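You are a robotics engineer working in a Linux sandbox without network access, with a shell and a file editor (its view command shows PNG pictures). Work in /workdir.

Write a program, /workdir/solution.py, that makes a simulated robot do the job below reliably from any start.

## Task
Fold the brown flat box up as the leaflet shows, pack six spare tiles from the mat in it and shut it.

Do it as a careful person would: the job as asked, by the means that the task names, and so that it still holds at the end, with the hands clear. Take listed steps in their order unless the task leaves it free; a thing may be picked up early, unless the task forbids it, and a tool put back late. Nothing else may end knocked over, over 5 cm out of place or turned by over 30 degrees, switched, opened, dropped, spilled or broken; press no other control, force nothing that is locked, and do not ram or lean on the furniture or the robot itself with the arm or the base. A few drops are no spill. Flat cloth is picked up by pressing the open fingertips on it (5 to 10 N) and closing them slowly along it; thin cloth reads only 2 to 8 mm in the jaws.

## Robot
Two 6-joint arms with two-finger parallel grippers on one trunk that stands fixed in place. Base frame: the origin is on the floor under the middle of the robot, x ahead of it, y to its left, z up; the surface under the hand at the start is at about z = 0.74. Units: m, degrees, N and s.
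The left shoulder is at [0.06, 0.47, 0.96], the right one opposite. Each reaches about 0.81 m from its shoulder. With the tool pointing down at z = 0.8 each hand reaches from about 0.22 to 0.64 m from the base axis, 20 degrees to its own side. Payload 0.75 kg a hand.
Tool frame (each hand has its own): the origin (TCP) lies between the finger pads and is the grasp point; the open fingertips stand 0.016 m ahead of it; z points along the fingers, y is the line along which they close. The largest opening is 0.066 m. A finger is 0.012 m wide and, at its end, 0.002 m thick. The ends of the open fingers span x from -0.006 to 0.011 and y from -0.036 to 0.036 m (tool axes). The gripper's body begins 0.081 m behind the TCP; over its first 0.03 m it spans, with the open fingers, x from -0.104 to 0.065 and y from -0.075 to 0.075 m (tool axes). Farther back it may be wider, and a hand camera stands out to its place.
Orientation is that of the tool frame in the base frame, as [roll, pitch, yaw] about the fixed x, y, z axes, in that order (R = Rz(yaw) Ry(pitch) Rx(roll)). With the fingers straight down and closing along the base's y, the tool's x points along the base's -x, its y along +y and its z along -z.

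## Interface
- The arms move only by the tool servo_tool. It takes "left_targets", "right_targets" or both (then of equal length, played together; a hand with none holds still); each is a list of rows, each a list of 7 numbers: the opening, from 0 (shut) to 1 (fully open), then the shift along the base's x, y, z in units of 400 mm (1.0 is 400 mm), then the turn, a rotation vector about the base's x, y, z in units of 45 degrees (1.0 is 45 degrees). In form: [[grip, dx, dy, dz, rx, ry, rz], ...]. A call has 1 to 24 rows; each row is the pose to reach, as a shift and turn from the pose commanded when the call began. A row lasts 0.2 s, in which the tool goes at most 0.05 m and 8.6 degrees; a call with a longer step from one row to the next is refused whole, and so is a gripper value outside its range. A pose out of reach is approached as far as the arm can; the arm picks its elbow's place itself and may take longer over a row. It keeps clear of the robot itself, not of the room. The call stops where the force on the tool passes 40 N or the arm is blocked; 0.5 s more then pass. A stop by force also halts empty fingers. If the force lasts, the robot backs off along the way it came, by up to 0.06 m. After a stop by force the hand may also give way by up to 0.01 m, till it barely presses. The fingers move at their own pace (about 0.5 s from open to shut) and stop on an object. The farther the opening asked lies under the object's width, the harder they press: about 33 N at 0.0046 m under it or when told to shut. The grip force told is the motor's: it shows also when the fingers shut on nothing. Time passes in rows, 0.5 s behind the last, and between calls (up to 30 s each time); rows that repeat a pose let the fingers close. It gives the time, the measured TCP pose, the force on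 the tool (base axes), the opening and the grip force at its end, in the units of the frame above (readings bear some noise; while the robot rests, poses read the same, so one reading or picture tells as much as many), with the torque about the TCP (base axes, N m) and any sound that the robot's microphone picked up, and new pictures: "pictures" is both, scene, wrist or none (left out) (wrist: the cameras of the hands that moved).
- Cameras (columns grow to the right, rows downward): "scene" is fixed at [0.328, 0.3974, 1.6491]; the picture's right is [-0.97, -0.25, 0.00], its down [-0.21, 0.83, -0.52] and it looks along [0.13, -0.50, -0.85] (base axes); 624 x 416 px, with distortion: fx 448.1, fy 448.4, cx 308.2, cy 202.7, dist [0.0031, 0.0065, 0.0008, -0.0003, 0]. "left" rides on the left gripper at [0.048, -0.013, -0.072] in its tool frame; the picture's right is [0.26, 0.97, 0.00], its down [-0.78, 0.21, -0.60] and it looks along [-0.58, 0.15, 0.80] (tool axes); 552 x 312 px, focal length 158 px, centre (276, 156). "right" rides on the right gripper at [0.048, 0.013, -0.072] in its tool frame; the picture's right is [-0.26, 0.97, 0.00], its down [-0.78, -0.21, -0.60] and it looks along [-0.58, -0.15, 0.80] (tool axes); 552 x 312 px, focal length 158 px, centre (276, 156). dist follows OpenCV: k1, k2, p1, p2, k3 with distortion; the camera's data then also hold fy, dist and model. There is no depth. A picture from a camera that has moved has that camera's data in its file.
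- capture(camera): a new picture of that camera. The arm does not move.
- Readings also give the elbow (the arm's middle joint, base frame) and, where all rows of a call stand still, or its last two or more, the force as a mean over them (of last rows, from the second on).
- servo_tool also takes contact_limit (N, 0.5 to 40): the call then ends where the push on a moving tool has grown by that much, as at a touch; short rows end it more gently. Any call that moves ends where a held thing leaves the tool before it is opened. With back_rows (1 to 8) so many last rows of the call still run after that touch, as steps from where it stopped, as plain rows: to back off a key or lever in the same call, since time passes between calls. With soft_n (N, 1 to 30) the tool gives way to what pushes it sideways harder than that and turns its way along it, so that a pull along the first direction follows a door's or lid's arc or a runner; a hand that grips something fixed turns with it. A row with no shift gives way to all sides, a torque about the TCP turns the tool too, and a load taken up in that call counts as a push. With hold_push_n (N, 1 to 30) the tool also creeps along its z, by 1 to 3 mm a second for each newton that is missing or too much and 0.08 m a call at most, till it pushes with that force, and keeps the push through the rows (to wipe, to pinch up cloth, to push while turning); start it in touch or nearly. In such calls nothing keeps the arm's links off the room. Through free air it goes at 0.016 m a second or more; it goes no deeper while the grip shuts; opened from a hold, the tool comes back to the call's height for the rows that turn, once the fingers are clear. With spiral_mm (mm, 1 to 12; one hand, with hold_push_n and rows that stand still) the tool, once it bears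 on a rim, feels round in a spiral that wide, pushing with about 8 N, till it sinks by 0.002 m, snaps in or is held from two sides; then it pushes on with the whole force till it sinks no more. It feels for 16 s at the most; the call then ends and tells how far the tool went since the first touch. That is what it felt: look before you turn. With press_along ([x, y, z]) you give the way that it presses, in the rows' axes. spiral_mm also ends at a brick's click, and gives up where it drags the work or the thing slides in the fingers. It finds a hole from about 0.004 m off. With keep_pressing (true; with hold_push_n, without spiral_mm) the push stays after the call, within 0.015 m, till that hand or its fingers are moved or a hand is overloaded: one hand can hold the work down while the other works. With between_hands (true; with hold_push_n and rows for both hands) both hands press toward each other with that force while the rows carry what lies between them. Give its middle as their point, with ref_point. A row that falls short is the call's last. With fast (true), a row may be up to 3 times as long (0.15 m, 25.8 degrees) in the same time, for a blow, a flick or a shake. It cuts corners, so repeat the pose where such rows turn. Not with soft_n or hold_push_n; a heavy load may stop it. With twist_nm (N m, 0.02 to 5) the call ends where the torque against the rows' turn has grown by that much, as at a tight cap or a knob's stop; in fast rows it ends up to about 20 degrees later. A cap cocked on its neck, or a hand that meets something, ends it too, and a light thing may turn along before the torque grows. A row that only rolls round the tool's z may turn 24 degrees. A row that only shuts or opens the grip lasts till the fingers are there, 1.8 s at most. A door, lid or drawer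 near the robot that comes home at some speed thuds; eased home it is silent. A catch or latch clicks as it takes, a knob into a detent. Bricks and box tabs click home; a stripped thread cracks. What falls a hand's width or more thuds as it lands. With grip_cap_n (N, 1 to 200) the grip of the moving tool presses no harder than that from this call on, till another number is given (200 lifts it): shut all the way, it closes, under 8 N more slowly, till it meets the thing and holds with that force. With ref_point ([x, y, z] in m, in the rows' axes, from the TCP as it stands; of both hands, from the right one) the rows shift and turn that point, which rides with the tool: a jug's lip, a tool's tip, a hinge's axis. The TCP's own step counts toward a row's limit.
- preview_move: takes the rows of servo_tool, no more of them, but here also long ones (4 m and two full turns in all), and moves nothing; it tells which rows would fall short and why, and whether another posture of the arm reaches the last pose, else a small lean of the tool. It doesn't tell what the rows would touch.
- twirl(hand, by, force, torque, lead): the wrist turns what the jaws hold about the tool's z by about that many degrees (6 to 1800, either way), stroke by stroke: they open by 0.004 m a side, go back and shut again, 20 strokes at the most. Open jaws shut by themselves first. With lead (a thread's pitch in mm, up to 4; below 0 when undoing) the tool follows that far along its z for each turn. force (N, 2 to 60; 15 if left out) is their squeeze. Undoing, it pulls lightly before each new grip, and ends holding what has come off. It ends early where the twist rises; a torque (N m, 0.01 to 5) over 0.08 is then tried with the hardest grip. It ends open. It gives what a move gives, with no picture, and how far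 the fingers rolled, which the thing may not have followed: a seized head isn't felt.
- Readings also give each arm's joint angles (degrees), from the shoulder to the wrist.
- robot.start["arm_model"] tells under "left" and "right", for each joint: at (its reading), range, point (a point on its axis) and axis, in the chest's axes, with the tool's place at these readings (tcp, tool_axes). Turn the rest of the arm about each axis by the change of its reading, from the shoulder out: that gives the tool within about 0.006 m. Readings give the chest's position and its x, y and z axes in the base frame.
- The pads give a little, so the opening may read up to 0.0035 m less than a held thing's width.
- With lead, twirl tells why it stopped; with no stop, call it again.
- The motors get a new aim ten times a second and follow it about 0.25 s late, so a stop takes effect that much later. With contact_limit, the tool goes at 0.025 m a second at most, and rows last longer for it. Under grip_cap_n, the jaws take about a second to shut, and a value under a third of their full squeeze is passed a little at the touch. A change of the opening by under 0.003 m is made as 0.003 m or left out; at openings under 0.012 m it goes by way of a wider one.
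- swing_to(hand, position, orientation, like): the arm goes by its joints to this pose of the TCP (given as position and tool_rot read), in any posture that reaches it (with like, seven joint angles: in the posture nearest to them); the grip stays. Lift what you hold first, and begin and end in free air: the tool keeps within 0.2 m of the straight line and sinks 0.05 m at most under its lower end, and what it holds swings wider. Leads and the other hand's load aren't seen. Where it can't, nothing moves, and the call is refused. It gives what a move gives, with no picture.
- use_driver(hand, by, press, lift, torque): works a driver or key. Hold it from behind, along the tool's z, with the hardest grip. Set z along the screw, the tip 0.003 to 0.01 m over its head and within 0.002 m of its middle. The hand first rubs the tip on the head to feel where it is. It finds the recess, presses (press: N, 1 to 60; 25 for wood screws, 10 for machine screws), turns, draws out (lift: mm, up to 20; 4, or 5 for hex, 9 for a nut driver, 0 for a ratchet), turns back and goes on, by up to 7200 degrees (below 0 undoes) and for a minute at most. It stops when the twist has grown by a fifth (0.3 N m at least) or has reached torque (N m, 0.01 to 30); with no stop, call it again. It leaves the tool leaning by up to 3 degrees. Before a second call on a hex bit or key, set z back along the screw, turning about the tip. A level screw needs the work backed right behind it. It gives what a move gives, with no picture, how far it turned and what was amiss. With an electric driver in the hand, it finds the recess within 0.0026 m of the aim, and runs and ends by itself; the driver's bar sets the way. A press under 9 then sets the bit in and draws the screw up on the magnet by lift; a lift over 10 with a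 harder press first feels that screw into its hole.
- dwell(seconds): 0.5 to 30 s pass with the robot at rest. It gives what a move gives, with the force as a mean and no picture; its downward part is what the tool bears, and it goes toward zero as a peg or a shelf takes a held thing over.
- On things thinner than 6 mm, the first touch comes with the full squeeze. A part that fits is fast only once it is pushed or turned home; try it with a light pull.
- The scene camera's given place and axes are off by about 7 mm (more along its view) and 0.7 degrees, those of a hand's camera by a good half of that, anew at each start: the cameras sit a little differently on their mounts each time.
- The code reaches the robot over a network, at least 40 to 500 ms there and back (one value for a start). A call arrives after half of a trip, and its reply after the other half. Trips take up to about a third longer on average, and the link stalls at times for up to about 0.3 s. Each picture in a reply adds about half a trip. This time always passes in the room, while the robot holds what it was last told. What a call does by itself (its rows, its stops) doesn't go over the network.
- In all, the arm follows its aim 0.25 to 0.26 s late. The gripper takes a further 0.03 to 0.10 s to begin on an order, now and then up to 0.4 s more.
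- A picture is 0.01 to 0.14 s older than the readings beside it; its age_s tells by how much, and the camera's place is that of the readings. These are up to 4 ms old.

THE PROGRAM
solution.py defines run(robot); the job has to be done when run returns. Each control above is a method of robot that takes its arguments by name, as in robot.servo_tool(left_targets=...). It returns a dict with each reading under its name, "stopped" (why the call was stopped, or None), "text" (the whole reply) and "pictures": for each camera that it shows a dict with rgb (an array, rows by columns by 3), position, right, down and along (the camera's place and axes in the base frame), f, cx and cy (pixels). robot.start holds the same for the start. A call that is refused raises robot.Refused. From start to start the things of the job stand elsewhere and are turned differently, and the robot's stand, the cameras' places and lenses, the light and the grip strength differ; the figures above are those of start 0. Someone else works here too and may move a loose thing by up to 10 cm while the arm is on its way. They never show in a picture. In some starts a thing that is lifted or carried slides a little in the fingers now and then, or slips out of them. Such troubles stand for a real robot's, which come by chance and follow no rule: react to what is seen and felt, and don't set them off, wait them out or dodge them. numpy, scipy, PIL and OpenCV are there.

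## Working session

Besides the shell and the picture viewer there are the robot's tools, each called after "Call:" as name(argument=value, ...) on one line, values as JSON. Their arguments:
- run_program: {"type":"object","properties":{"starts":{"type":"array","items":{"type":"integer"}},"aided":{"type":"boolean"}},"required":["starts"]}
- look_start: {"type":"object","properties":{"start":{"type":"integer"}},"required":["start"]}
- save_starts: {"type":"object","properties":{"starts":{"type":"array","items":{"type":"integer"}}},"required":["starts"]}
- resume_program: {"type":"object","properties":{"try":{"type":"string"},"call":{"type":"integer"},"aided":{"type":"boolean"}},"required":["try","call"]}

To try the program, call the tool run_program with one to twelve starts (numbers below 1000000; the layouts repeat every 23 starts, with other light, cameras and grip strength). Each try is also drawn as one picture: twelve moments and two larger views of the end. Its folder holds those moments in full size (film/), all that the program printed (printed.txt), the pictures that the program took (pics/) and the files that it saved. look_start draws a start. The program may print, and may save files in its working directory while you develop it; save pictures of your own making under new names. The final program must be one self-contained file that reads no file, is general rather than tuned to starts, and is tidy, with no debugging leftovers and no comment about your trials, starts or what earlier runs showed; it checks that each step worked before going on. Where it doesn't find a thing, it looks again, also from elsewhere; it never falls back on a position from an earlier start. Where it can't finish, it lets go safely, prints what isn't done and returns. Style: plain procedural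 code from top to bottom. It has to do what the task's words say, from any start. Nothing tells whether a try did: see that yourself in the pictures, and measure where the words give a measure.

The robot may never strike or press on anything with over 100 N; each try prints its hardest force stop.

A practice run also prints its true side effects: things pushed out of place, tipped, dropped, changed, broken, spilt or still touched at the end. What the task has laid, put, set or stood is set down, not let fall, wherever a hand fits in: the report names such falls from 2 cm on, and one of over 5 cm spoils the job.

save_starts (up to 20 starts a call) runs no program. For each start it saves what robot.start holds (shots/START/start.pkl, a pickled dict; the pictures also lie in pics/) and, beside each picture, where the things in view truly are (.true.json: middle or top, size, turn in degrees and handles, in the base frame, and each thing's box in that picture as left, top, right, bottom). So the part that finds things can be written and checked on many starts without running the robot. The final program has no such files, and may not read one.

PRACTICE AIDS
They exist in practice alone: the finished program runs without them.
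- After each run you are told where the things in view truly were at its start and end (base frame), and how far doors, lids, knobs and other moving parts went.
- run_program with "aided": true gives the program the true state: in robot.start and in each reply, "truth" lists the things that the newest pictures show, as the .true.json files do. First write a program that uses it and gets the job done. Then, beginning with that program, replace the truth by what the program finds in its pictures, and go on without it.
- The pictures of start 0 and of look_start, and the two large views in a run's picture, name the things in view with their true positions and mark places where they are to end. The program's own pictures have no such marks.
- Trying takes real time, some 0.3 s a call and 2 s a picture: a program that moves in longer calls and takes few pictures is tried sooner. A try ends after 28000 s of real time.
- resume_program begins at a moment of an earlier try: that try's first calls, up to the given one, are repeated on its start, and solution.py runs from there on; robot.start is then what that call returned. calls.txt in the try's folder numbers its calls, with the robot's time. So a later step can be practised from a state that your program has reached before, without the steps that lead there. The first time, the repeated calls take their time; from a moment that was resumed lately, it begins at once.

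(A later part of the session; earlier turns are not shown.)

```bash
cd /workdir && cat src/f_run.py && cat src/dev.py
```

```text
# ---------------------------------------------------------------- the job
def get_ready(rig):
    """Learns how the hand cameras sit and finds the blank."""
    for hand, arm in rig.arms.items():
        for x in (370, 440, 300):
            if arm.view is None:
                travel(rig, hand, frame([x, 260 if hand == 'left' else -300, 960], DOWN), FULL_GAP)
                picture = look(rig, hand)
                if see_fingers(rig, hand, picture):
                    clear = cv2.erode(clear_of_robot(picture).astype(np.uint8), np.ones((7, 7)), borderValue=0)
                    arm.view = {key: picture[key] for key in ('f', 'cx', 'cy')}, clear
        if arm.view is None:
            raise Unfinished('the %s camera does not show its fingers' % hand)
        park(rig, hand)
    find_box(rig, 300, 180)


def first_side(rig):
    if not angle_of(rig, 'sideR'):
        drag_box(rig, turning_spot(rig))
    crease_flap(rig, ['sideR'], 43.5, 82, 5)


def crease_at(rig, spot, *flap):
    move_box(rig, spot)
    crease_flap(rig, *flap)


def ears_of(rig, side, x):
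    move_box(rig, WORK)
    crease_ears(rig, side, x)


LID_WORK = (368, -195, 216)
STEPS = [('finding the blank', get_ready),
         ('raising the right side', first_side),
         ('raising the left side', crease_at, WORK, ['sideL'], 43.5, 82, 5),
         ('folding the right ears in', ears_of, 'R', -75),
         ('folding the left ears in', ears_of, 'L', 45),
         ('raising the front wall', raise_front),
         ('creasing the rim', curl_hook),
         ('rolling the front wall over', fold_front),
         ('seating the tabs', seat_tabs),
         ('raising the right wing', crease_at, LID_WORK, ['wingR'], 33.1, 58, 6),
         ('raising the left wing', crease_at, LID_WORK, ['wingL'], 33.1, 58, 6),
         ('raising the tuck flap', crease_at, LID_WORK, ['tuck'], 34.2, 68, 5, 18),
         ('packing the tiles', pack_tiles),
         ('shutting the lid', shut_lid)]


def retreat(rig, hand):
    """Parks a hand. Where the robot's body or the other arm bars its way, shifts it up and away from them first."""
    arm = rig.arms[hand]
    for _ in range(3):
        with suppress(Unfinished):
            return park(rig, hand)
        with suppress(Unfinished):
            send(rig, {hand: [(moved(arm.command, [15, 10 if hand == 'left' else -10, 30]), arm.grip)]})
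        arm.aim = arm.q


def stand_clear(rig):
    """Lets go, setting down a tile that is still in the jaws, and parks the hands, the higher one first."""
    hands = sorted(HANDS, key=lambda hand: -rig.arms[hand].read[2, 3])
    for hand in hands:
        arm = rig.arms[hand]
        with suppress(Unfinished):
            if rig.carrying and arm.grip == 0 and abs(arm.gap - TILE[0]) < 5:
                go(rig, hand, moved(true_pose(rig, hand), [0, 0, TABLE + 8 - fingertip(rig, hand)[2]]), pace=(6, 4))
        with suppress(Unfinished):
            go(rig, hand, true_pose(rig, hand), min(FULL_GAP, arm.gap + 14), rest=3)
    rig.carrying = False
    for hand in hands:
        retreat(rig, hand)


def attempt(rig, step, *arguments, tries=8):
    """Does a step; after a mishap, takes the hands away, looks for the box anew and begins it again, content with fainter lines.
    Returns what was amiss."""
    for count in range(tries):
        rig.leeway = 0.04 * min(count, 3)
        try:
            if count:
                stand_clear(rig)
            if count and step not in (get_ready, stand_clear):
                find_box(rig, 150, 60)
            return step(rig, *arguments)
        except (Unfinished, rig.robot.Refused) as mishap:
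            amiss = str(mishap)
            print('MISHAP', rig.robot.n, amiss)  #dev
    return amiss


def run(robot):
    rig = set_up(robot)
    for index, (_, step, *arguments) in enumerate(STEPS):
        amiss = attempt(rig, step, *arguments)
        if amiss:
            print('Not done: %s (%s).' % (', '.join(name for name, *_ in STEPS[index:]), amiss))
            break
    attempt(rig, stand_clear)


# ---- dev
import pickle
np.set_printoptions(precision=1,suppress=True,linewidth=170)
LOG=[]; RESUME=None
import builtins; say=builtins.print; OUT=[]
def print(*a):
    if not OUT: OUT.append(open('log.txt','w') if LOG or RUNNING else __import__('sys').stdout)
    say(*a,file=OUT[0],flush=True)
    if str(a[0]).startswith(('FAILED','UNFIN')): say(*a)
RUNNING=[]
SHORT={'right side':'sideR','left side':'sideL','right front ear':'fearR','left front ear':'fearL','right back ear':'bearR','left back ear':'bearL','front wall':'front','wall top':'rim','inner wall':'inner','back wall':'back','lid':'lid','lid flap':'tuck','right lid wing':'wingR','left lid wing':'wingL'}
def truth(rig):
    T={t['name'].replace('brown flat box','').strip():t for t in rig.reply.get('truth',[])}
    return T.get(''),{SHORT.get(k,k):t['now'] for k,t in T.items() if 'now' in t}
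def cheat(rig,s=2):
    b,a=truth(rig)
    believe(rig,'box',[b['centre'][0]*1000,b['centre'][1]*1000,740,0,0,b['yaw']],[s,s,.2,.03,.03,s/3])
def tipof(rig,h,s=0):
    return apply(np.linalg.inv(box_pose(rig))@true_pose(rig,h),TIP+[0,s*rig.arms[h].gap/2,0])
def show(rig,h,tag=''):
    b,a=truth(rig); r=rig.reply
    print(rig.robot.n,tag,'F',rig.arms[h].force@box_pose(rig)[:3,:3],'gap %.1f/%.0f'%(rig.arms[h].gap,r[h+'_grasp_force']),'tips',tipof(rig,h,1),tipof(rig,h,-1),
          ' '.join('%s=%.0f'%(k,v) for k,v in a.items() if abs(v)>.6),
          ('box',(np.array(b['centre'])*1000-rig.state[:3]).round().tolist(),round((b['yaw']-rig.state[5]+180)%360-180),b['tilt']) if b else '')
def flush():
    while LOG:
        e=LOG.pop(0)
        for p in e['r'].get('pictures',{}).values(): p.pop('prepared',None)
        pickle.dump(e,RUNNING[0]); RUNNING[0].flush()
class Spy:
    def __init__(s,robot): s.r=robot; s.start=robot.start; s.n=0; s.Refused=robot.Refused; s.rig=None
    def __getattr__(s,name):
        def f(**k):
            r=getattr(s.r,name)(**k); s.n+=1
            ex=[l for l in r['text'].split('\n') if not l.startswith(('left_','right_','chest','t:','left joints','right joints','stops so'))]
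            if ex and name!='capture': print('  call',s.n,' | '.join(ex)[:260])
            g=s.rig
            flush()
            LOG.append(dict(n=s.n,name=name,k=k,r=r,state=g.state.copy(),cov=g.cov.astype(np.float32) if r.get('pictures') else None,arms={h:dict(command=a.command,aim=a.aim,lag=a.lag,trail=a.trail.copy(),grip=a.grip) for h,a in g.arms.items()}))
            return r
        return f
DEBUG=[]; FIX=False; _best_of=best_of
def best_of(rig,guesses,pictures,least=.5,tested=()):
    del DEBUG[:]; before=rig.state.copy(),rig.cov.copy(); ok=_best_of(rig,guesses,pictures,least,tested)
    if rig.robot is None or not LOG: return ok
    e=LOG[-1]; rig.reply={**rig.reply,'truth':e['r'].get('truth',[])}; b,a=truth(rig); top=max(DEBUG,key=lambda d:d[0])
    e.update(after=rig.state.copy(),fit=top[2],truth=(b,a),guesses=guesses); bad=[]
    if not ok: print('   NOFIT',rig.robot.n,top[2])
    for k,v in a.items():
        if k in HOOK and (not all(h in a for h in HOOK) or abs(a['rim']+a['inner']-bend_of(rig,HOOK))<10): continue
        if k in SLOT and abs(v-rig.state[SLOT[k]])>8 and rig.cov[SLOT[k],SLOT[k]]>.05 and not unsure(rig,k) and ok:
            print('   FIX',rig.robot.n,k,round(v),round(rig.state[SLOT[k]]))
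            if FIX: believe(rig,k,v,3)
    if ok and b and 'box' not in guesses[0] and (np.linalg.norm(np.array(b['centre'][:2])*1000-rig.state[:2])>22 or abs((b['yaw']-rig.state[5]+180)%360-180)>6):
        print('   FIX box',rig.robot.n,np.array(b['centre'][:2])*1000-rig.state[:2],(b['yaw']-rig.state[5]+180)%360-180,top[2])
    return ok
def steps(rig,a=0,b=99):
    for i,(name,step,*args) in list(enumerate(STEPS))[a:b]:
        mark(rig,'STEP %d %s t%.0f'%(i,name,rig.reply['t'])); amiss=attempt(rig,step,*args,tries=TRIES)
        if amiss: print('FAILED',name,amiss); break
    mark(rig,'t%.0f'%rig.reply['t']); attempt(rig,stand_clear)
TRIES=3
def run(robot):
    spy=Spy(robot); RUNNING.append(open('log.pkl','wb')); pickle.dump(robot.start,RUNNING[0])
    if RESUME:
        import glob
        rig=pickle.load(open(glob.glob('/workdir/runs/%s*/mark%d.pkl'%RESUME)[0],'rb')); rig.robot=spy; spy.n=RESUME[1]; rig.__dict__.setdefault('shapes',[{}])
    else: rig=set_up(spy)
    spy.rig=rig
    try: experiment(rig)
    except Unfinished as e: print('UNFINISHED',e)
    finally:
        mark(rig,'end'); flush()
def lean(azim,tilt,roll=0): return turn([0,0,azim])@turn([0,-tilt,0])@DOWN@turn([0,0,roll])
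def pose(point,z,y,at=TIP):
    z=unit(z); y=unit(np.asarray(y,float)-z*(z@y)); R=np.c_[np.cross(y,z),y,z]
    return frame(np.asarray(point,float)-R@at,R)
def hinge(rig,name):
    """frame: origin on the hinge's middle, x out along the flap when flat, z up, in the world"""
    parent,at,axis,_=PANELS[name]; out=np.array([-axis[1],axis[0],0.])
    return box_pose(rig)@panel_frames(fold_angles(rig))[parent]@frame([*at,0],np.c_[out,np.cross([0,0,1],out),[0,0,1]])
def hp(x,z,axis,flip,gap=0,y=0):
    """hand in hinge frame; axis = angle of the hand's back from the flat flap's direction; tip at gap/2 toward the inside"""
    a=np.radians(axis); return pose([x,y,z],[-np.cos(a),0,-np.sin(a)],flip*np.array([-np.sin(a),0,np.cos(a)]),TIP+[0,flip*gap/2,0])
def mark(rig,tag=''):
    r=rig.robot; rig.robot=None; pickle.dump(rig,open('mark%d.pkl'%r.n,'wb')); rig.robot=r; tag is None or print('MARK',r.n,tag)
def note(rig,h,tag=''):
    if tag not in ('lean','shut','deep','curled','tipped','pinched','rolled','gripped','lowered'): mark(rig,None)
    b,a=truth(rig); r=rig.reply; e=fold_angles(rig)
    print(rig.robot.n,'t%.0f'%r['t'],tag,'F',(rig.arms[h].force@box_pose(rig)[:3,:3]).round().astype(int),'gap %.1f/%.0f'%(rig.arms[h].gap,r[h+'_grasp_force']),'tip',tipof(rig,h).round().astype(int),
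          ' '.join('%s=%.0f(%.0f)'%(k,v,e[k]) for k,v in a.items() if k in e and (abs(v)>1.5 or abs(e[k])>3) and (abs(v-SEEN.get(k,(0,0))[0])>2 or abs(e[k]-SEEN.get(k,(0,0))[1])>2)),
          'box%s%+d t%s'%((np.array(b['centre'][:2])*1000-rig.state[:2]).round().astype(int),round((b['yaw']-rig.state[5]+180)%360-180),b['tilt']) if b else '')
    SEEN.update({k:(v,e[k]) for k,v in a.items() if k in e})
SEEN={}
def begin(rig):
    cheat(rig)
    for k in HANDS: see_fingers(rig,k,rig.robot.start['pictures'][k])
    park(rig,'left')
def tilenote(rig):
    B=np.linalg.inv(box_pose(rig)); T=[(*apply(B,np.array(t['centre'])*1000).round().astype(int).tolist(),t.get('tilt')) for t in LOG[-1]['r'].get('truth',[]) if 'tile' in t['name']]
    print(rig.robot.n,' slot ',len(rig.packed),'seen',[(*apply(B,[*t[:2],0])[:2].round().astype(int).tolist(),*'U'*int(t[3]==UPSET)) for t in rig.tiles],'true',[t for t in T if abs(t[0])<150 and abs(t[1])<120]); mark(rig,None)
def SABOTAGE(*a): pass
def SABOTAGE2(*a): pass
def look2(rig,cams=('scene',)):
    T={}
    for cam in cams:
        look(rig,cam); T.update({t['name']:t for t in LOG[-1]['r'].get('truth',[])})
    rig.reply={**rig.reply,'truth':list(T.values())}
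```

```bash
cd /workdir && cat src/b_rig.py
```

```text
# ---------------------------------------------------------------- arms
HANDS = ('left', 'right')
JOINTS = [0, 1, 3, 4, 5, 6]
FULL_GAP = 66.0
TABLE = 740.0
TIP = np.array([2.8, 0, 16.0])
DOWN = np.diag([-1.0, 1, -1])
# How far the tool trails its command: per joint by friction, by the hand's weight and by chance, then a fixed offset.
TRAIL = {'left': [0.18, 1.35, 0.55, 0.17, 0.22, 0.17, 0, -0.2, -0.1, -0.7, 0, 0] + [0] * 6 + [0, 0, -5, -0.4, 0.9, 0],
         'right': [0.2, 1.05, 0.5, 0.2, 0.25, 0.3, 0, -0.3, -0.1, -0.65, 0, 0] + [0] * 6 + [0, 0, -11, 1.3, 0.9, 0]}
TRAIL_SPREAD = np.array([0.04, 0.15, 0.08, 0.05, 0.05, 0.06, 0, 0.2, 0.2, 0.2, 0.4, 0] + [0.08, 0.2, 0.25, 0.2, 0.2, 0.2] + [1.5, 1.5, 4, 0.3, 0.3, 0.3])
CHANCE, OFFSET = np.arange(12, 18), np.arange(18, 24)
OFFSET_AFTER_STOP = {'left': [-1.5, 2.5, -14, -1.3, 0.2, 0], 'right': [-3, -2.5, -7, -0.8, 0.1, 0]}
PLATFORM = (180.0, 840.0)
HULL = np.array([(x * w, y * h, z) for x in (-1, 1) for y in (-1, 1) for w, h, z in ((5, 36, 16), (22, 56, -25), (22, 62, -70), (35, 75, -100), (40, 40, -190))]
                + [(-104, y, z) for y in (-25, 25) for z in (-85, -125)])
STIFFNESS = np.array([200, 220, 250, 40, 80, 12.0])


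class Unfinished(Exception):
    pass


def rotvec(R):
    return np.degrees(Rotation.from_matrix(R).as_rotvec())


def unit(v):
    v = np.asarray(v, float)
    return v / np.linalg.norm(v)


def difference(A, B):
    """Shift and turn that take pose B to pose A."""
    return np.r_[A[:3, 3] - B[:3, 3], rotvec(A[:3, :3] @ B[:3, :3].T)]


def moved(T, step):
    step = np.r_[step, 0, 0, 0]
    return frame(T[:3, 3] + step[:3], turn(step[3:6]) @ T[:3, :3])


def forward(arm, q):
    """The tool's pose, the Jacobian (per radian) and the joints' places."""
    R, t, points, axes = np.eye(3), np.zeros(3), [], []
    for point, axis, spin in zip(arm.points, arm.axes, turn(arm.axes * (q - arm.at)[:, None])):
        points.append(R @ point + t)
        axes.append(R @ axis)
        t, R = t + R @ (point - spin @ point), R @ spin
    T = frame(t, R) @ arm.tool
    points, axes = np.array(points), np.array(axes)
    return T, np.vstack([np.cross(axes, T[:3, 3] - points).T, axes.T]), points


def inverse(arm, T, q, rounds=25):
    """Joint angles near q for this pose, and by how many mm they miss it."""
    weight = np.array([1, 1, 1, 200, 200, 200.0])
    for _ in range(rounds):
        now, J, _ = forward(arm, q)
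        miss = difference(T, now) * [1, 1, 1, *np.radians(weight[3:])]
        if np.abs(miss).max() < 0.01:
            break
        J = J * weight[:, None]
        step = np.linalg.solve(J.T @ J + 10 * np.eye(6), J.T @ miss)
        q = np.clip(q + np.degrees(step * min(1, 0.5 / np.abs(step).max())), *arm.limits.T)
    return q, np.linalg.norm(miss)


def posture(arm, T):
    """Elbow-up joint angles for this pose, and by how many mm they miss it."""
    reach = T[:3, 3] - 190 * T[:3, 2] - arm.points[1]
    swing = np.degrees(np.arctan2(-np.sign(arm.points[1][1]) * reach[1], reach[0]))
    best = None
    for roll in (0, 120, -120):
        q, miss = inverse(arm, T, np.array([swing, 35, 90, 0, 55, roll]), 40)
        miss += max(0, abs(q[3]) - 120)
        if best is None or miss < best[1]:
            best = q, miss
        if miss < 0.1:
            break
    return best


def read_pose(reply, hand):
    return frame(np.array(reply[hand + '_position']) / MM, Rotation.from_euler('xyz', reply[hand + '_tool_rot'], degrees=True).as_matrix())


def take_reply(rig, reply):
    """Notes the readings. What is known of play and friction fades as the joints move."""
    rig.reply = reply
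    rig.clicks += str(reply.get('heard')).count('click')
    for hand, arm in rig.arms.items():
        arm.read = read_pose(reply, hand)
        q = inverse(arm, arm.read, np.array(reply[hand + '_joint angles'])[JOINTS], 3)[0]
        change = q - getattr(arm, 'q', q)
        arm.q, arm.change, arm.gap = q, change, reply[hand + '_finger_gap'] / MM
        arm.force = np.array(reply[hand + '_force'])
        kept = np.exp(-np.linalg.norm(change * [1, 1, 1, 1, 1, 0.5]) / 25)
        drift(rig.state, rig.cov, SLOT[hand, 'play'], kept, PLAY)
        drift(arm.trail, arm.trail_cov, CHANCE, kept, TRAIL_SPREAD[CHANCE])


def true_joints(rig, hand, state=None):
    state = rig.state if state is None else state
    return rig.arms[hand].q + state[SLOT[hand, 'joints']] + state[SLOT[hand, 'play']]


def true_pose(rig, hand, state=None):
    return forward(rig.arms[hand], true_joints(rig, hand, state))[0]


# ---------------------------------------------------------------- what is known about the box and the robot's errors
FOLDS = NAMES[1:]
UNKNOWN = 30.0
PLAY = np.array([0.12, 0.15, 0.15, 0.3, 0.35, 0.3])
SLOT = {'box': np.arange(6), 'folds': 6 + np.arange(len(FOLDS))}
for _key in [(_h, _k) for _h in HANDS for _k in ('joints', 'play', 'mount')] + [('scene', 'mount')]:
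    SLOT[_key] = max(_v.max() for _v in SLOT.values()) + 1 + np.arange(6)
SLOT.update({_n: 6 + _i for _i, _n in enumerate(FOLDS)})


def drift(state, cov, slot, kept, spread):
    """Keeps this share of an estimate, and lets its uncertainty go toward this spread."""
    state[slot] *= kept
    cov[slot] *= kept
    cov[:, slot] *= kept
    cov[slot, slot] += (1 - kept ** 2) * np.square(spread)


def believe(rig, name, value, spread):
    drift(rig.state, rig.cov, SLOT[name], 0.0, spread)
    rig.state[SLOT[name]] = value


def unsure(rig, name):
    """Whether a panel's angle, or that of one that carries it, is too loosely known to look for its lines."""
    return name != 'base' and (rig.cov[SLOT[name], SLOT[name]] >= UNKNOWN ** 2 - 1 or unsure(rig, PANELS[name][0]))


def doubt(rig, name, spread):
    rig.cov[SLOT[name], SLOT[name]] += np.square(spread)


def box_pose(rig, state=None):
    b = (rig.state if state is None else state)[SLOT['box']]
    return frame(b[:3], turn([b[3], b[4], 0]) @ turn([0, 0, b[5]]))


def fold_angles(rig):
    return dict(zip(FOLDS, rig.state[SLOT['folds']]))


def set_up(robot):
    """The rig: models of both arms, and the filter with all that is known about the box and the robot."""
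    start = robot.start
    size = SLOT['scene', 'mount'][-1] + 1
    rig = SimpleNamespace(robot=robot, arms={}, state=np.zeros(size), cov=np.zeros((size, size)), mounts={}, carrying=False, clicks=0, packed=[], shapes=[{}], leeway=0)
    chest = given_frame(start['chest position'], start['chest axes'])
    for hand in HANDS:
        model = start['arm_model'][hand]
        axes = np.array(model['axis'])[JOINTS] @ chest[:3, :3].T
        rig.arms[hand] = SimpleNamespace(
            at=np.array(model['at'])[JOINTS], limits=np.array(model['range'])[JOINTS],
            points=apply(chest, np.array(model['point'])[JOINTS] / MM),
            axes=axes / np.linalg.norm(axes, axis=1)[:, None],
            tool=chest @ given_frame(model['tcp'], model['tool_axes']),
            command=read_pose(start, hand), grip=min(FULL_GAP, start[hand + '_finger_gap'] / MM), view=None,
            lag=np.zeros(6), trail=np.array(TRAIL[hand], float), trail_cov=np.diag(TRAIL_SPREAD ** 2))
        believe(rig, (hand, 'joints'), 0, [0.6, 0.6, 0.6, 2, 2, 2.5])
        believe(rig, (hand, 'play'), 0, PLAY)
        believe(rig, (hand, 'mount'), 0, [3.5, 3.5, 3.5, 0.3, 0.3, 0.3])
        rig.mounts[hand] = np.linalg.inv(read_pose(start, hand)) @ camera_frame(start['pictures'][hand])
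    rig.mounts['scene'] = camera_frame(start['pictures']['scene'])
    believe(rig, ('scene', 'mount'), 0, [7, 7, 12, 0.6, 0.6, 0.6])
    believe(rig, 'folds', 0, 0.01)
    believe(rig, 'box', [*WORK[:2], TABLE, 0, 0, 0], 0.01)
    take_reply(rig, start)
    for arm in rig.arms.values():
        arm.aim = arm.q
    return rig


def camera_pose(rig, camera, state=None):
    state = rig.state if state is None else state
    mount = moved(rig.mounts[camera], state[SLOT[camera, 'mount']])
    return mount if camera == 'scene' else true_pose(rig, camera, state) @ mount


def update(rig, H, x, spread):
    """Take in that H @ state has turned out to be off by x, with this remaining covariance."""
    before = H @ rig.cov @ H.T + 1e-9 * np.eye(len(H))
    gain = np.linalg.solve(before, H @ rig.cov).T
    rig.state += gain @ x
    rig.cov -= gain @ (before - spread) @ gain.T
    rig.cov = (rig.cov + rig.cov.T) / 2


def finger_outline(gap):
    """Points on the outline of the fingers' ends as a hand camera sees them, and the outline's way there."""
    back = np.linspace(2, 26, 9)[:, None]
    edges = [([7.54, gap / 2 + 2.66, 16.2] + back * [0.21, 0.4, -1], [0.21, 0.4, -1]),
             ([-1.91, gap / 2, 16.2] + back * [-0.35, 0.09, -1], [0.35, -0.09, 1]),
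             (np.linspace([0, gap / 2, 16.2], [5.5, gap / 2, 16.2], 4), [1, 0, 0])]
    points = np.vstack([p for p, _ in edges])
    ways = np.vstack([np.tile(w, (len(p), 1)) for p, w in edges])
    return np.vstack([points, points * [1, -1, 1]]), np.vstack([ways, ways * [-1, 1, -1]])


def sample(image, pixels):
    grid = pixels.astype(np.float32).reshape(len(pixels), -1, 2)
    return cv2.remap(image, grid, None, cv2.INTER_LINEAR).reshape(pixels.shape[:-1] + image.shape[2:])


def see_fingers(rig, hand, picture):
    """Finds how the hand camera sits, from the outline of the open fingers."""
    slot = SLOT[hand, 'mount']
    points, ways = finger_outline(rig.arms[hand].gap)
    pixels = lambda x, p=points: project(picture, apply(np.linalg.inv(moved(rig.mounts[hand], rig.state[slot] + x)), p))
    along = pixels(0, points + ways) - pixels(0)
    inward = along[:, ::-1] * [-1, 1] / np.linalg.norm(along, axis=1)[:, None]
    grey = cv2.GaussianBlur(picture['rgb'].astype(np.float32).mean(2), (0, 0), 0.7)
    soft = cv2.GaussianBlur(np.log(grey + 10), (0, 0), 1.3)
    shifts = np.stack(np.meshgrid(np.arange(-25, 26), np.arange(-25, 26)), -1).reshape(-1, 1, 2)
    guesses = [pixels(np.r_[rig.mounts[hand][:3, 2] * d, 0, 0, 0]) + shifts for d in range(-12, 13, 3)]
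    values = [np.minimum(sample(soft, g - 2 * inward) - sample(soft, g + 2 * inward), 0.7).mean(1) for g in guesses]
    level, shift = np.unravel_index(np.argmax(values), np.shape(values))
    if values[level][shift] < 0.3:
        return False
    guess, x = guesses[level][shift], np.zeros(6)
    prior = np.linalg.inv(rig.cov[np.ix_(slot, slot)])
    offsets = np.arange(-5, 5.1, 0.25)
    for first in (True, False, False):
        slope = -np.gradient(sample(grey, guess[:, None] + inward[:, None] * offsets[:, None]), axis=1)
        peak = np.maximum(slope - 0.5 * slope.max(1, keepdims=True), 0)
        edge = guess + inward * ((peak * offsets).sum(1) / (peak.sum(1) + 1e-9))[:, None]
        clear = slope.max(1) > 3
        for k in range(6):
            miss = ((edge - pixels(x)) * inward).sum(1)
            J = np.array([((pixels(x + 0.01 * e) - pixels(x)) * inward).sum(1) / 0.01 for e in np.eye(6)]).T
            weight = clear / 0.4 ** 2 / (1 if first and k == 0 else 1 + (miss / 0.5) ** 2)
            spread = np.linalg.inv(prior + (J.T * weight) @ J)
            x = x + spread @ ((J.T * weight) @ miss - prior @ x)
        guess = pixels(x)
    if (clear & (np.abs(miss) < 0.6)).mean() < 0.7:
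        return False
    update(rig, np.eye(len(rig.state))[slot], x, spread)
    return True


def see_box(rig, camera, picture, least, tested):
    """Fits the box's pose and fold angles to a picture.
    Returns how much of the picture that explains, or None if it does not suit.
    The lines of tested panels have to be sharp to count, as a shadow's edge may pass for one."""
    seen_from = lambda state: np.linalg.inv(box_pose(rig, state)) @ camera_pose(rig, camera, state)
    eye = seen_from(rig.state)
    panels = [name for name in NAMES if not unsure(rig, name)]
    loose = [name for name in panels[1:] if rig.cov[SLOT[name], SLOT[name]] > 0.05]
    H = np.zeros((6 + len(loose), len(rig.state)))
    own = [SLOT[camera, part] for part in (('mount',) if camera == 'scene' else ('joints', 'play', 'mount'))]
    for k in np.concatenate([SLOT['box']] + own):
        H[:6, k] = difference(seen_from(rig.state + 0.01 * np.eye(len(rig.state))[k]), eye) / 0.01
    for row, name in enumerate(loose):
        H[6 + row, SLOT[name]] = 1
    angles = fold_angles(rig)

    def model(x):
        return np.linalg.inv(moved(eye, x[:6])), {**angles, **{name: angles[name] + d for name, d in zip(loose, x[6:])}}

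    if 'prepared' not in picture:
        picture['prepared'] = prepare(picture)
    fit = fit_lines(picture, picture['prepared'], model, panels, H @ rig.cov @ H.T + 1e-6 * np.eye(len(H)))
    rig.fit = fit and (fit['used'], fit['quality'])  #dev
    if fit is None or fit['used'] < 8 or fit['quality'] < least - rig.leeway:
        return None
    update(rig, H, fit['x'], fit['spread'])
    return np.nansum(fit['hit'] - least + 0.2 - 0.4 * np.isin(NAMES, tested)[fit['index']])


def best_of(rig, guesses, pictures, least=0.5, tested=()):
    """Tries each guess, a dict of what to believe, on the pictures and keeps the one that explains most.
    Returns all that suit, as (merit, state, covariance)."""
    before, trials = (rig.state, rig.cov), []
    for guess in guesses:
        rig.state, rig.cov = before[0].copy(), before[1].copy()
        for name, belief in guess.items():
            believe(rig, name, *belief)
        merit = sum(see_box(rig, camera, picture, least, tested) or 0 for camera, picture in pictures.items())
        if merit:
            trials.append((merit, rig.state, rig.cov))
        DEBUG.append((merit, rig.state, rig.fit))  #dev
    _, rig.state, rig.cov = max(trials, key=lambda trial: trial[0], default=(0, *before))
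    return trials


def from_above(rig, camera, picture, image, xs, ys, height):
    """The image laid on a level grid: rows go along x, columns along y."""
    X, Y = np.meshgrid(xs, ys, indexing='ij')
    local = apply(np.linalg.inv(camera_pose(rig, camera)), np.dstack([X, Y, np.full(X.shape, TABLE + height)]))
    pixels = np.where(local[..., 2:] > 20, np.clip(project(picture, local), -9, 9999), -9)
    return cv2.remap(image, pixels.astype(np.float32), None, cv2.INTER_LINEAR)


def detail(values, valid, fine, coarse):
    """What is left of an image between two blurs."""
    sharp, soft = (cv2.GaussianBlur(values * valid, (0, 0), sigma) / (cv2.GaussianBlur(valid, (0, 0), sigma) + 1e-6)
                   for sigma in (fine, coarse))
    return (sharp - soft) * valid


def likely_spots(rig, camera, picture, middle, reach, yaws, step=2.5, count=3):
    """Where the box may be, as (x, y, yaw): its shape and lines are matched to the picture laid on the table."""
    half = int(340 / step)
    xs, ys = (c + step * np.arange(-int(reach / step) - half, int(reach / step) + half + 1) for c in middle)
    top = from_above(rig, camera, picture, prepare(picture), xs, ys, THICK)
    valid = (top[..., 3] > 0.99).astype(np.float32)
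    warm = np.clip(detail(top[..., 0] - top[..., 2], valid, 1, 7) / 0.05, -1, 1)
    dark = np.clip(-detail(top[..., :3].mean(2), valid, 0.8, 2.5) / 0.025, -1, 1)
    eye, scores = camera_pose(rig, camera)[:3, 3] - [*middle, TABLE + THICK], []
    for yaw in yaws:
        shape, lines = np.zeros((2, 2 * half + 1, 2 * half + 1), np.float32)
        for name, T in panel_frames(fold_angles(rig)).items():
            corners = apply(frame(axes=turn([0, 0, yaw])) @ T, np.pad(PANELS[name][3], ((0, 0), (0, 1))))
            shadow = eye[:2] + (corners - eye)[:, :2] * eye[2] / (eye[2] - corners[:, 2:])
            outline = np.rint(shadow[:, ::-1] / step + half).astype(np.int32)
            cv2.fillPoly(shape, [outline], 1)
            cv2.polylines(lines, [outline], True, 1)
        everywhere = np.ones_like(shape)
        scores.append(cv2.matchTemplate(warm, detail(shape, everywhere, 1, 7), cv2.TM_CCORR)
                      + 3 * cv2.matchTemplate(dark, detail(lines, everywhere, 1.2, 3.5), cv2.TM_CCORR))
    scores, spots = np.array(scores), []
    for _ in range(count):
        k, i, j = np.unravel_index(scores.argmax(), scores.shape)
        spots.append((xs[i + half], ys[j + half], yaws[k]))
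        scores[np.abs((yaws - yaws[k] + 180) % 360 - 180) < 8, max(0, i - 6):i + 7, max(0, j - 6):j + 7] = -np.inf
    return spots


def look(rig, camera):
    return rig.robot.capture(camera=camera)['pictures'][camera]


# ---------------------------------------------------------------- motion
def start_afresh(rig, hand):
    """A stop makes the measured pose the commanded one, which changes the fixed offset. Returns the change."""
    arm = rig.arms[hand]
    change = OFFSET_AFTER_STOP[hand] - arm.trail[OFFSET]
    drift(arm.trail, arm.trail_cov, OFFSET, 0.0, [3, 3, 6, 1, 1, 1])
    arm.trail[OFFSET], arm.command = OFFSET_AFTER_STOP[hand], arm.read
    return np.r_[change[:3], arm.read[:3, :3] @ change[3:]]


def send(rig, rows, **options):
    """Plays rows of (commanded pose, opening in mm) for one or both hands. A card that leaves the jaws is no reason to end."""
    while any(rows.values()):
        targets, done = {}, 22
        for hand, steps in rows.items():
            arm = rig.arms[hand]
            targets[hand + '_targets'] = [[float(np.clip(gap / FULL_GAP, 0, 1)), *(difference(T, arm.command) / [400, 400, 400, 45, 45, 45]).tolist()]
                                          for T, gap in steps[:done]]
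            arm.command, arm.grip = steps[:done][-1]
        reply = rig.robot.servo_tool(**targets, **options)
        take_reply(rig, reply)
        if reply['stopped'] and 'left the tool' in reply['stopped'] and not rig.carrying:
            count = len(next(iter(rows.values())))
            done = min(count, int(re.search(r'row (\d+)', reply['stopped']).group(1))) - 1
            for hand, arm in rig.arms.items():
                steps = rows.get(hand, [(arm.command, arm.grip)] * count)[done:]
                change = start_afresh(rig, hand)
                steps = [(moved(T, change), gap) for T, gap in steps]
                way = difference(steps[0][0], arm.read)
                rows[hand] = [(moved(arm.read, way * part), steps[0][1]) for part in np.linspace(0, 1, 7)[1:-1]] + steps
        elif reply['stopped'] or 'out of reach' in reply['text']:
            for hand in (HANDS if reply['stopped'] else rows):
                start_afresh(rig, hand)
                rig.arms[hand].aim = rig.arms[hand].q
            raise Unfinished('a move was cut short: %s' % (reply['stopped'] or 'out of reach'))
        else:
            rows = {hand: steps[done:] for hand, steps in rows.items()}


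def trail_terms(arm, q):
    """The tool's pose, and the matrix that takes the arm's trail to how far its command has to lie ahead."""
    T, J, points = forward(arm, q)
    weight = (np.cross(apply(T, (0, 0, -110)) - points, (0, 0, -0.01)) * J[3:].T).sum(1)
    J[:3] = np.radians(J[:3])
    offset = np.eye(6)
    offset[3:, 3:] = T[:3, :3]
    return T, np.hstack([J * arm.lag, J * weight, J, offset])


def bent(T, J, force, at):
    """How far the command has to lie beyond the tool for it to push with this force at this point of it."""
    torque = np.degrees(J[:3]).T @ force + J[3:].T @ np.cross(T[:3, :3] @ at, force)
    return J @ np.degrees(torque * MM / STIFFNESS)


def learn_trail(arm):
    """After a move through free air: learns from how far the tool came to rest off its command."""
    T, H = trail_terms(arm, arm.q)
    J = H[:, CHANCE]
    noise = 0.05 + np.where(arm.change * arm.lag > 0.1, 0, 0.25 * arm.trail[:6])
    gain = np.linalg.solve(H @ arm.trail_cov @ H.T + (J * noise ** 2) @ J.T + 0.01 * np.eye(6), H @ arm.trail_cov).T
    arm.trail = arm.trail + gain @ (difference(arm.command, T) - H @ arm.trail)
    arm.trail_cov = arm.trail_cov - gain @ H @ arm.trail_cov + np.diag(np.isin(np.arange(24), CHANCE) * 0.04 ** 2)
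    arm.aim = arm.q


def play(rig, paths, rest=0, push={}, **options):
    """Plays rows of (motor angles to reach, opening), commanding ahead by each joint's friction and sag."""
    rows = {}
    for hand, path in paths.items():
        arm = rig.arms[hand]
        rows[hand] = []
        for q, gap in path:
            arm.lag = np.clip(arm.lag + (q - arm.aim) / 0.08, -1, 1)
            arm.aim = q
            T, H = trail_terms(arm, q)
            ahead = H @ arm.trail
            if hand in push:
                force, at = push[hand]
                give = bent(T, H[:, CHANCE], unit(force), at)
                parts = unit(force) @ H[:3, CHANCE] * arm.trail[:6]
                ahead += give * (np.linalg.norm(force) + (np.abs(parts).sum() - parts @ arm.lag) / (give[:3] @ unit(force)))
            rows[hand].append((moved(T, ahead), gap))
    count = len(rows[hand])
    fine = {hand: [] for hand in rows}
    for k in range(count):
        last = {hand: fine[hand][-1] if k else (rig.arms[hand].command, rig.arms[hand].grip) for hand in rows}
        steps = {hand: difference(rows[hand][k][0], last[hand][0]) for hand in rows}
        parts = int(max(np.ceil(max(np.linalg.norm(d[:3]) / (7 if push else 45), np.linalg.norm(d[3:]) / 8, 1)) for d in steps.values()))
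        for hand in rows:
            fine[hand] += [(moved(last[hand][0], steps[hand] * (j + 1) / parts), rows[hand][k][1]) for j in range(parts)]
    send(rig, {hand: steps + steps[-1:] * rest for hand, steps in fine.items()}, **options)


def joint_error(rig, hand):
    return true_joints(rig, hand) - rig.arms[hand].q


def aimed_pose(rig, hand):
    return forward(rig.arms[hand], rig.arms[hand].aim + joint_error(rig, hand))[0]


def glide(rig, keys, pace=(15, 5), **options):
    """Moves the hands on straight lines through keys: for each hand a list of (true pose, opening or None)."""
    now = {hand: (aimed_pose(rig, hand), rig.arms[hand].grip, rig.arms[hand].aim + joint_error(rig, hand)) for hand in keys}
    paths = {hand: [] for hand in keys}
    for k in range(len(next(iter(keys.values())))):
        steps = {hand: difference(keys[hand][k][0], now[hand][0]) for hand in keys}
        count = int(max(np.ceil(max(np.linalg.norm(d[:3]) / pace[0], np.linalg.norm(d[3:]) / pace[1], 1)) for d in steps.values()))
        for hand in keys:
            (T, gap, q), (goal, new_gap) = now[hand], keys[hand][k]
            new_gap = gap if new_gap is None else new_gap
            for j in range(1, count + 1):
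                q, miss = inverse(rig.arms[hand], moved(T, steps[hand] * j / count), q)
                if miss > 8:
                    raise Unfinished('the %s hand cannot reach the work' % hand)
                paths[hand].append((q - joint_error(rig, hand), gap + (new_gap - gap) * j / count))
            now[hand] = goal, new_gap, q
    play(rig, paths, **options)


def go(rig, hand, T, gap=None, **options):
    glide(rig, {hand: [(T, gap)]}, **options)


def settle(rig, hand, T, within=1.2, rounds=2):
    """In free air: corrects the command till the tool is truly at this pose."""
    arm = rig.arms[hand]
    for _ in range(rounds):
        learn_trail(arm)
        miss = difference(T, true_pose(rig, hand))
        if np.linalg.norm(miss[:3]) < within and np.linalg.norm(miss[3:]) < 0.6 * within:
            break
        go(rig, hand, T)


def strain(arm, poses, q=None):
    """How ill a path suits the arm: 0 is easy, 1 is barely possible."""
    q, miss = posture(arm, poses[0]) if q is None else inverse(arm, poses[0], q)
    worst = miss
    for A, B in zip(poses[:1] + poses, poses):
        step = difference(B, A)
        count = int(max(np.linalg.norm(step[:3]) / 40, np.linalg.norm(step[3:]) / 10)) + 1
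        for k in range(1, count + 1):
            if worst > 3:
                return worst
            T = moved(A, step * k / count)
            new, miss = inverse(arm, T, q)
            hull = apply(T, HULL)
            miss = max(miss, 1 + np.minimum(PLATFORM[0] - hull[:, 0], PLATFORM[1] - hull[:, 2]).max() / 15)
            room = np.minimum(new - arm.limits[:, 0], arm.limits[:, 1] - new)
            whirl = np.abs(new - q)[3:].max() / max(np.linalg.norm(step[3:]) / count, np.linalg.norm(step[:3]) / count / 4, 1)
            worst, q = max(worst, miss, (6 / (room + 0.1)).max(), whirl / 5), new
    return worst


# ---------------------------------------------------------------- ways through free air
FINGER = np.array([2, 12, 24, 38, 54, 72.0])
BODY = np.array([(0, y, -100, 28) for y in (-52, -25, 0, 25, 52)] + [(-45, 0, -105, 28), (-78, 0, -105, 28), (48, 0, -85, 22), (0, 0, -145, 42), (0, 0, -190, 42)])
DETOURS = ((0, 0), (0, 45), (45, 0), (45, 55), (0, 110), (80, 120), (40, 190))
LEAFLET_X = 640.0
ROOM = 22.0


def arm_balls(arm, q, gap):
    """Balls that cover the hand and the forearm: rows of x, y, z and radius."""
    T, _, points = forward(arm, q)
    fingers = [np.c_[2.8 - 0.07 * FINGER, side * (gap / 2 + 0.5 + 0.23 * np.minimum(FINGER, 45)), 16 - FINGER, 4.5 + 0.28 * FINGER] for side in (-1, 1)]
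    hand = np.vstack(fingers + [BODY])
    forearm = np.linspace(apply(T, [0, 0, -190]), points[2], 5)[1:]
    return np.vstack([np.c_[apply(T, hand[:, :3]), hand[:, 3]], np.c_[forearm, [45] * 4]])


def crowding(rig, hand, path, gap):
    """How much a path of joint angles comes too near the box, the table, the leaflet, the platform or the other arm."""
    if not len(path):
        return 0.0
    balls = np.array([arm_balls(rig.arms[hand], q, gap) for q in path])
    p, other = balls[..., :3], HANDS[hand == 'left']
    apart = [p[..., 2] - TABLE - 22, np.maximum(p[..., 0] - PLATFORM[0] + 20, p[..., 2] - PLATFORM[1] + 10), np.maximum(LEAFLET_X + ROOM - p[..., 0], p[..., 2] - 1100)]
    for ball in arm_balls(rig.arms[other], true_joints(rig, other), rig.arms[other].gap):
        apart.append(np.linalg.norm(p - ball[:3], axis=-1) - ball[3])
    for name, T in panel_frames(fold_angles(rig)).items():
        local, corners = apply(np.linalg.inv(box_pose(rig) @ T), p), np.array(PANELS[name][3], float)
        ways = np.roll(corners, -1, 0) - corners
        outward = ways[:, ::-1] * (1, -1) / np.linalg.norm(ways, axis=1)[:, None]
        beside = (local[..., :2] @ outward.T - (corners * outward).sum(1)).max(-1)
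        apart.append(np.hypot(np.maximum(beside, 0), local[..., 2]))
    return float((np.maximum(0, ROOM - (np.min(apart, 0) - balls[..., 3]).min(1)) ** 2).sum())


def by_joints(a, b):
    return np.linspace(a, b, int(np.ceil(np.abs((b - a) / [4, 4, 4, 6, 6, 7]).max())) + 1)[1:]


def detours(rig, hand, q, gap):
    """Straight ways out from a posture, back along the tool and up: each as (cost, joint angles on the way)."""
    arm = rig.arms[hand]
    T, ways = forward(arm, q)[0], []
    for back, rise in DETOURS:
        path, miss, corners = [q], 0, np.cumsum([[0, 0, 0], -back * T[:3, 2], [0, 0, rise]], 0)
        for a, b in zip(corners, corners[1:]):
            for shift in np.linspace(a, b, int(np.ceil(np.linalg.norm(b - a) / 18)) + 1)[1:]:
                new, off = inverse(arm, moved(T, shift), path[-1])
                miss = max(miss, off, np.abs(new - path[-1]).max() / 5)
                path.append(new)
        if miss < 4:
            ways.append((len(path) + 0.2 * crowding(rig, hand, path[1:], gap), path))
    return ways


def travel(rig, hand, T, gap=None):
    """Goes to a pose by the shortest way that keeps clear of things."""
    arm, error = rig.arms[hand], joint_error(rig, hand)
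    gap = arm.grip if gap is None else gap
    if np.abs(difference(T, aimed_pose(rig, hand))).max() < 6:
        return go(rig, hand, T, gap) if gap != arm.grip else None
    goal, miss = posture(arm, T)
    if miss > 8:
        raise Unfinished('the %s hand cannot reach the work' % hand)
    ins = detours(rig, hand, goal, gap)
    plans = [(a + b + len(by_joints(out[-1], into[-1])), out, into) for a, out in detours(rig, hand, arm.aim + error, arm.gap) for b, into in ins]
    best = (np.inf,)
    for cost, out, into in sorted(plans, key=lambda plan: plan[0]):
        if cost < best[0]:
            middle = by_joints(out[-1], into[-1])
            cost += 0.2 * crowding(rig, hand, middle[:-1], gap)
            if cost < best[0]:
                best = cost, [(q, arm.grip) for q in out[1:]] + [(q, gap) for q in (*middle, *into[-2::-1], goal)]
    play(rig, {hand: [(q - error, opening) for q, opening in best[1]]})
    settle(rig, hand, T)
```

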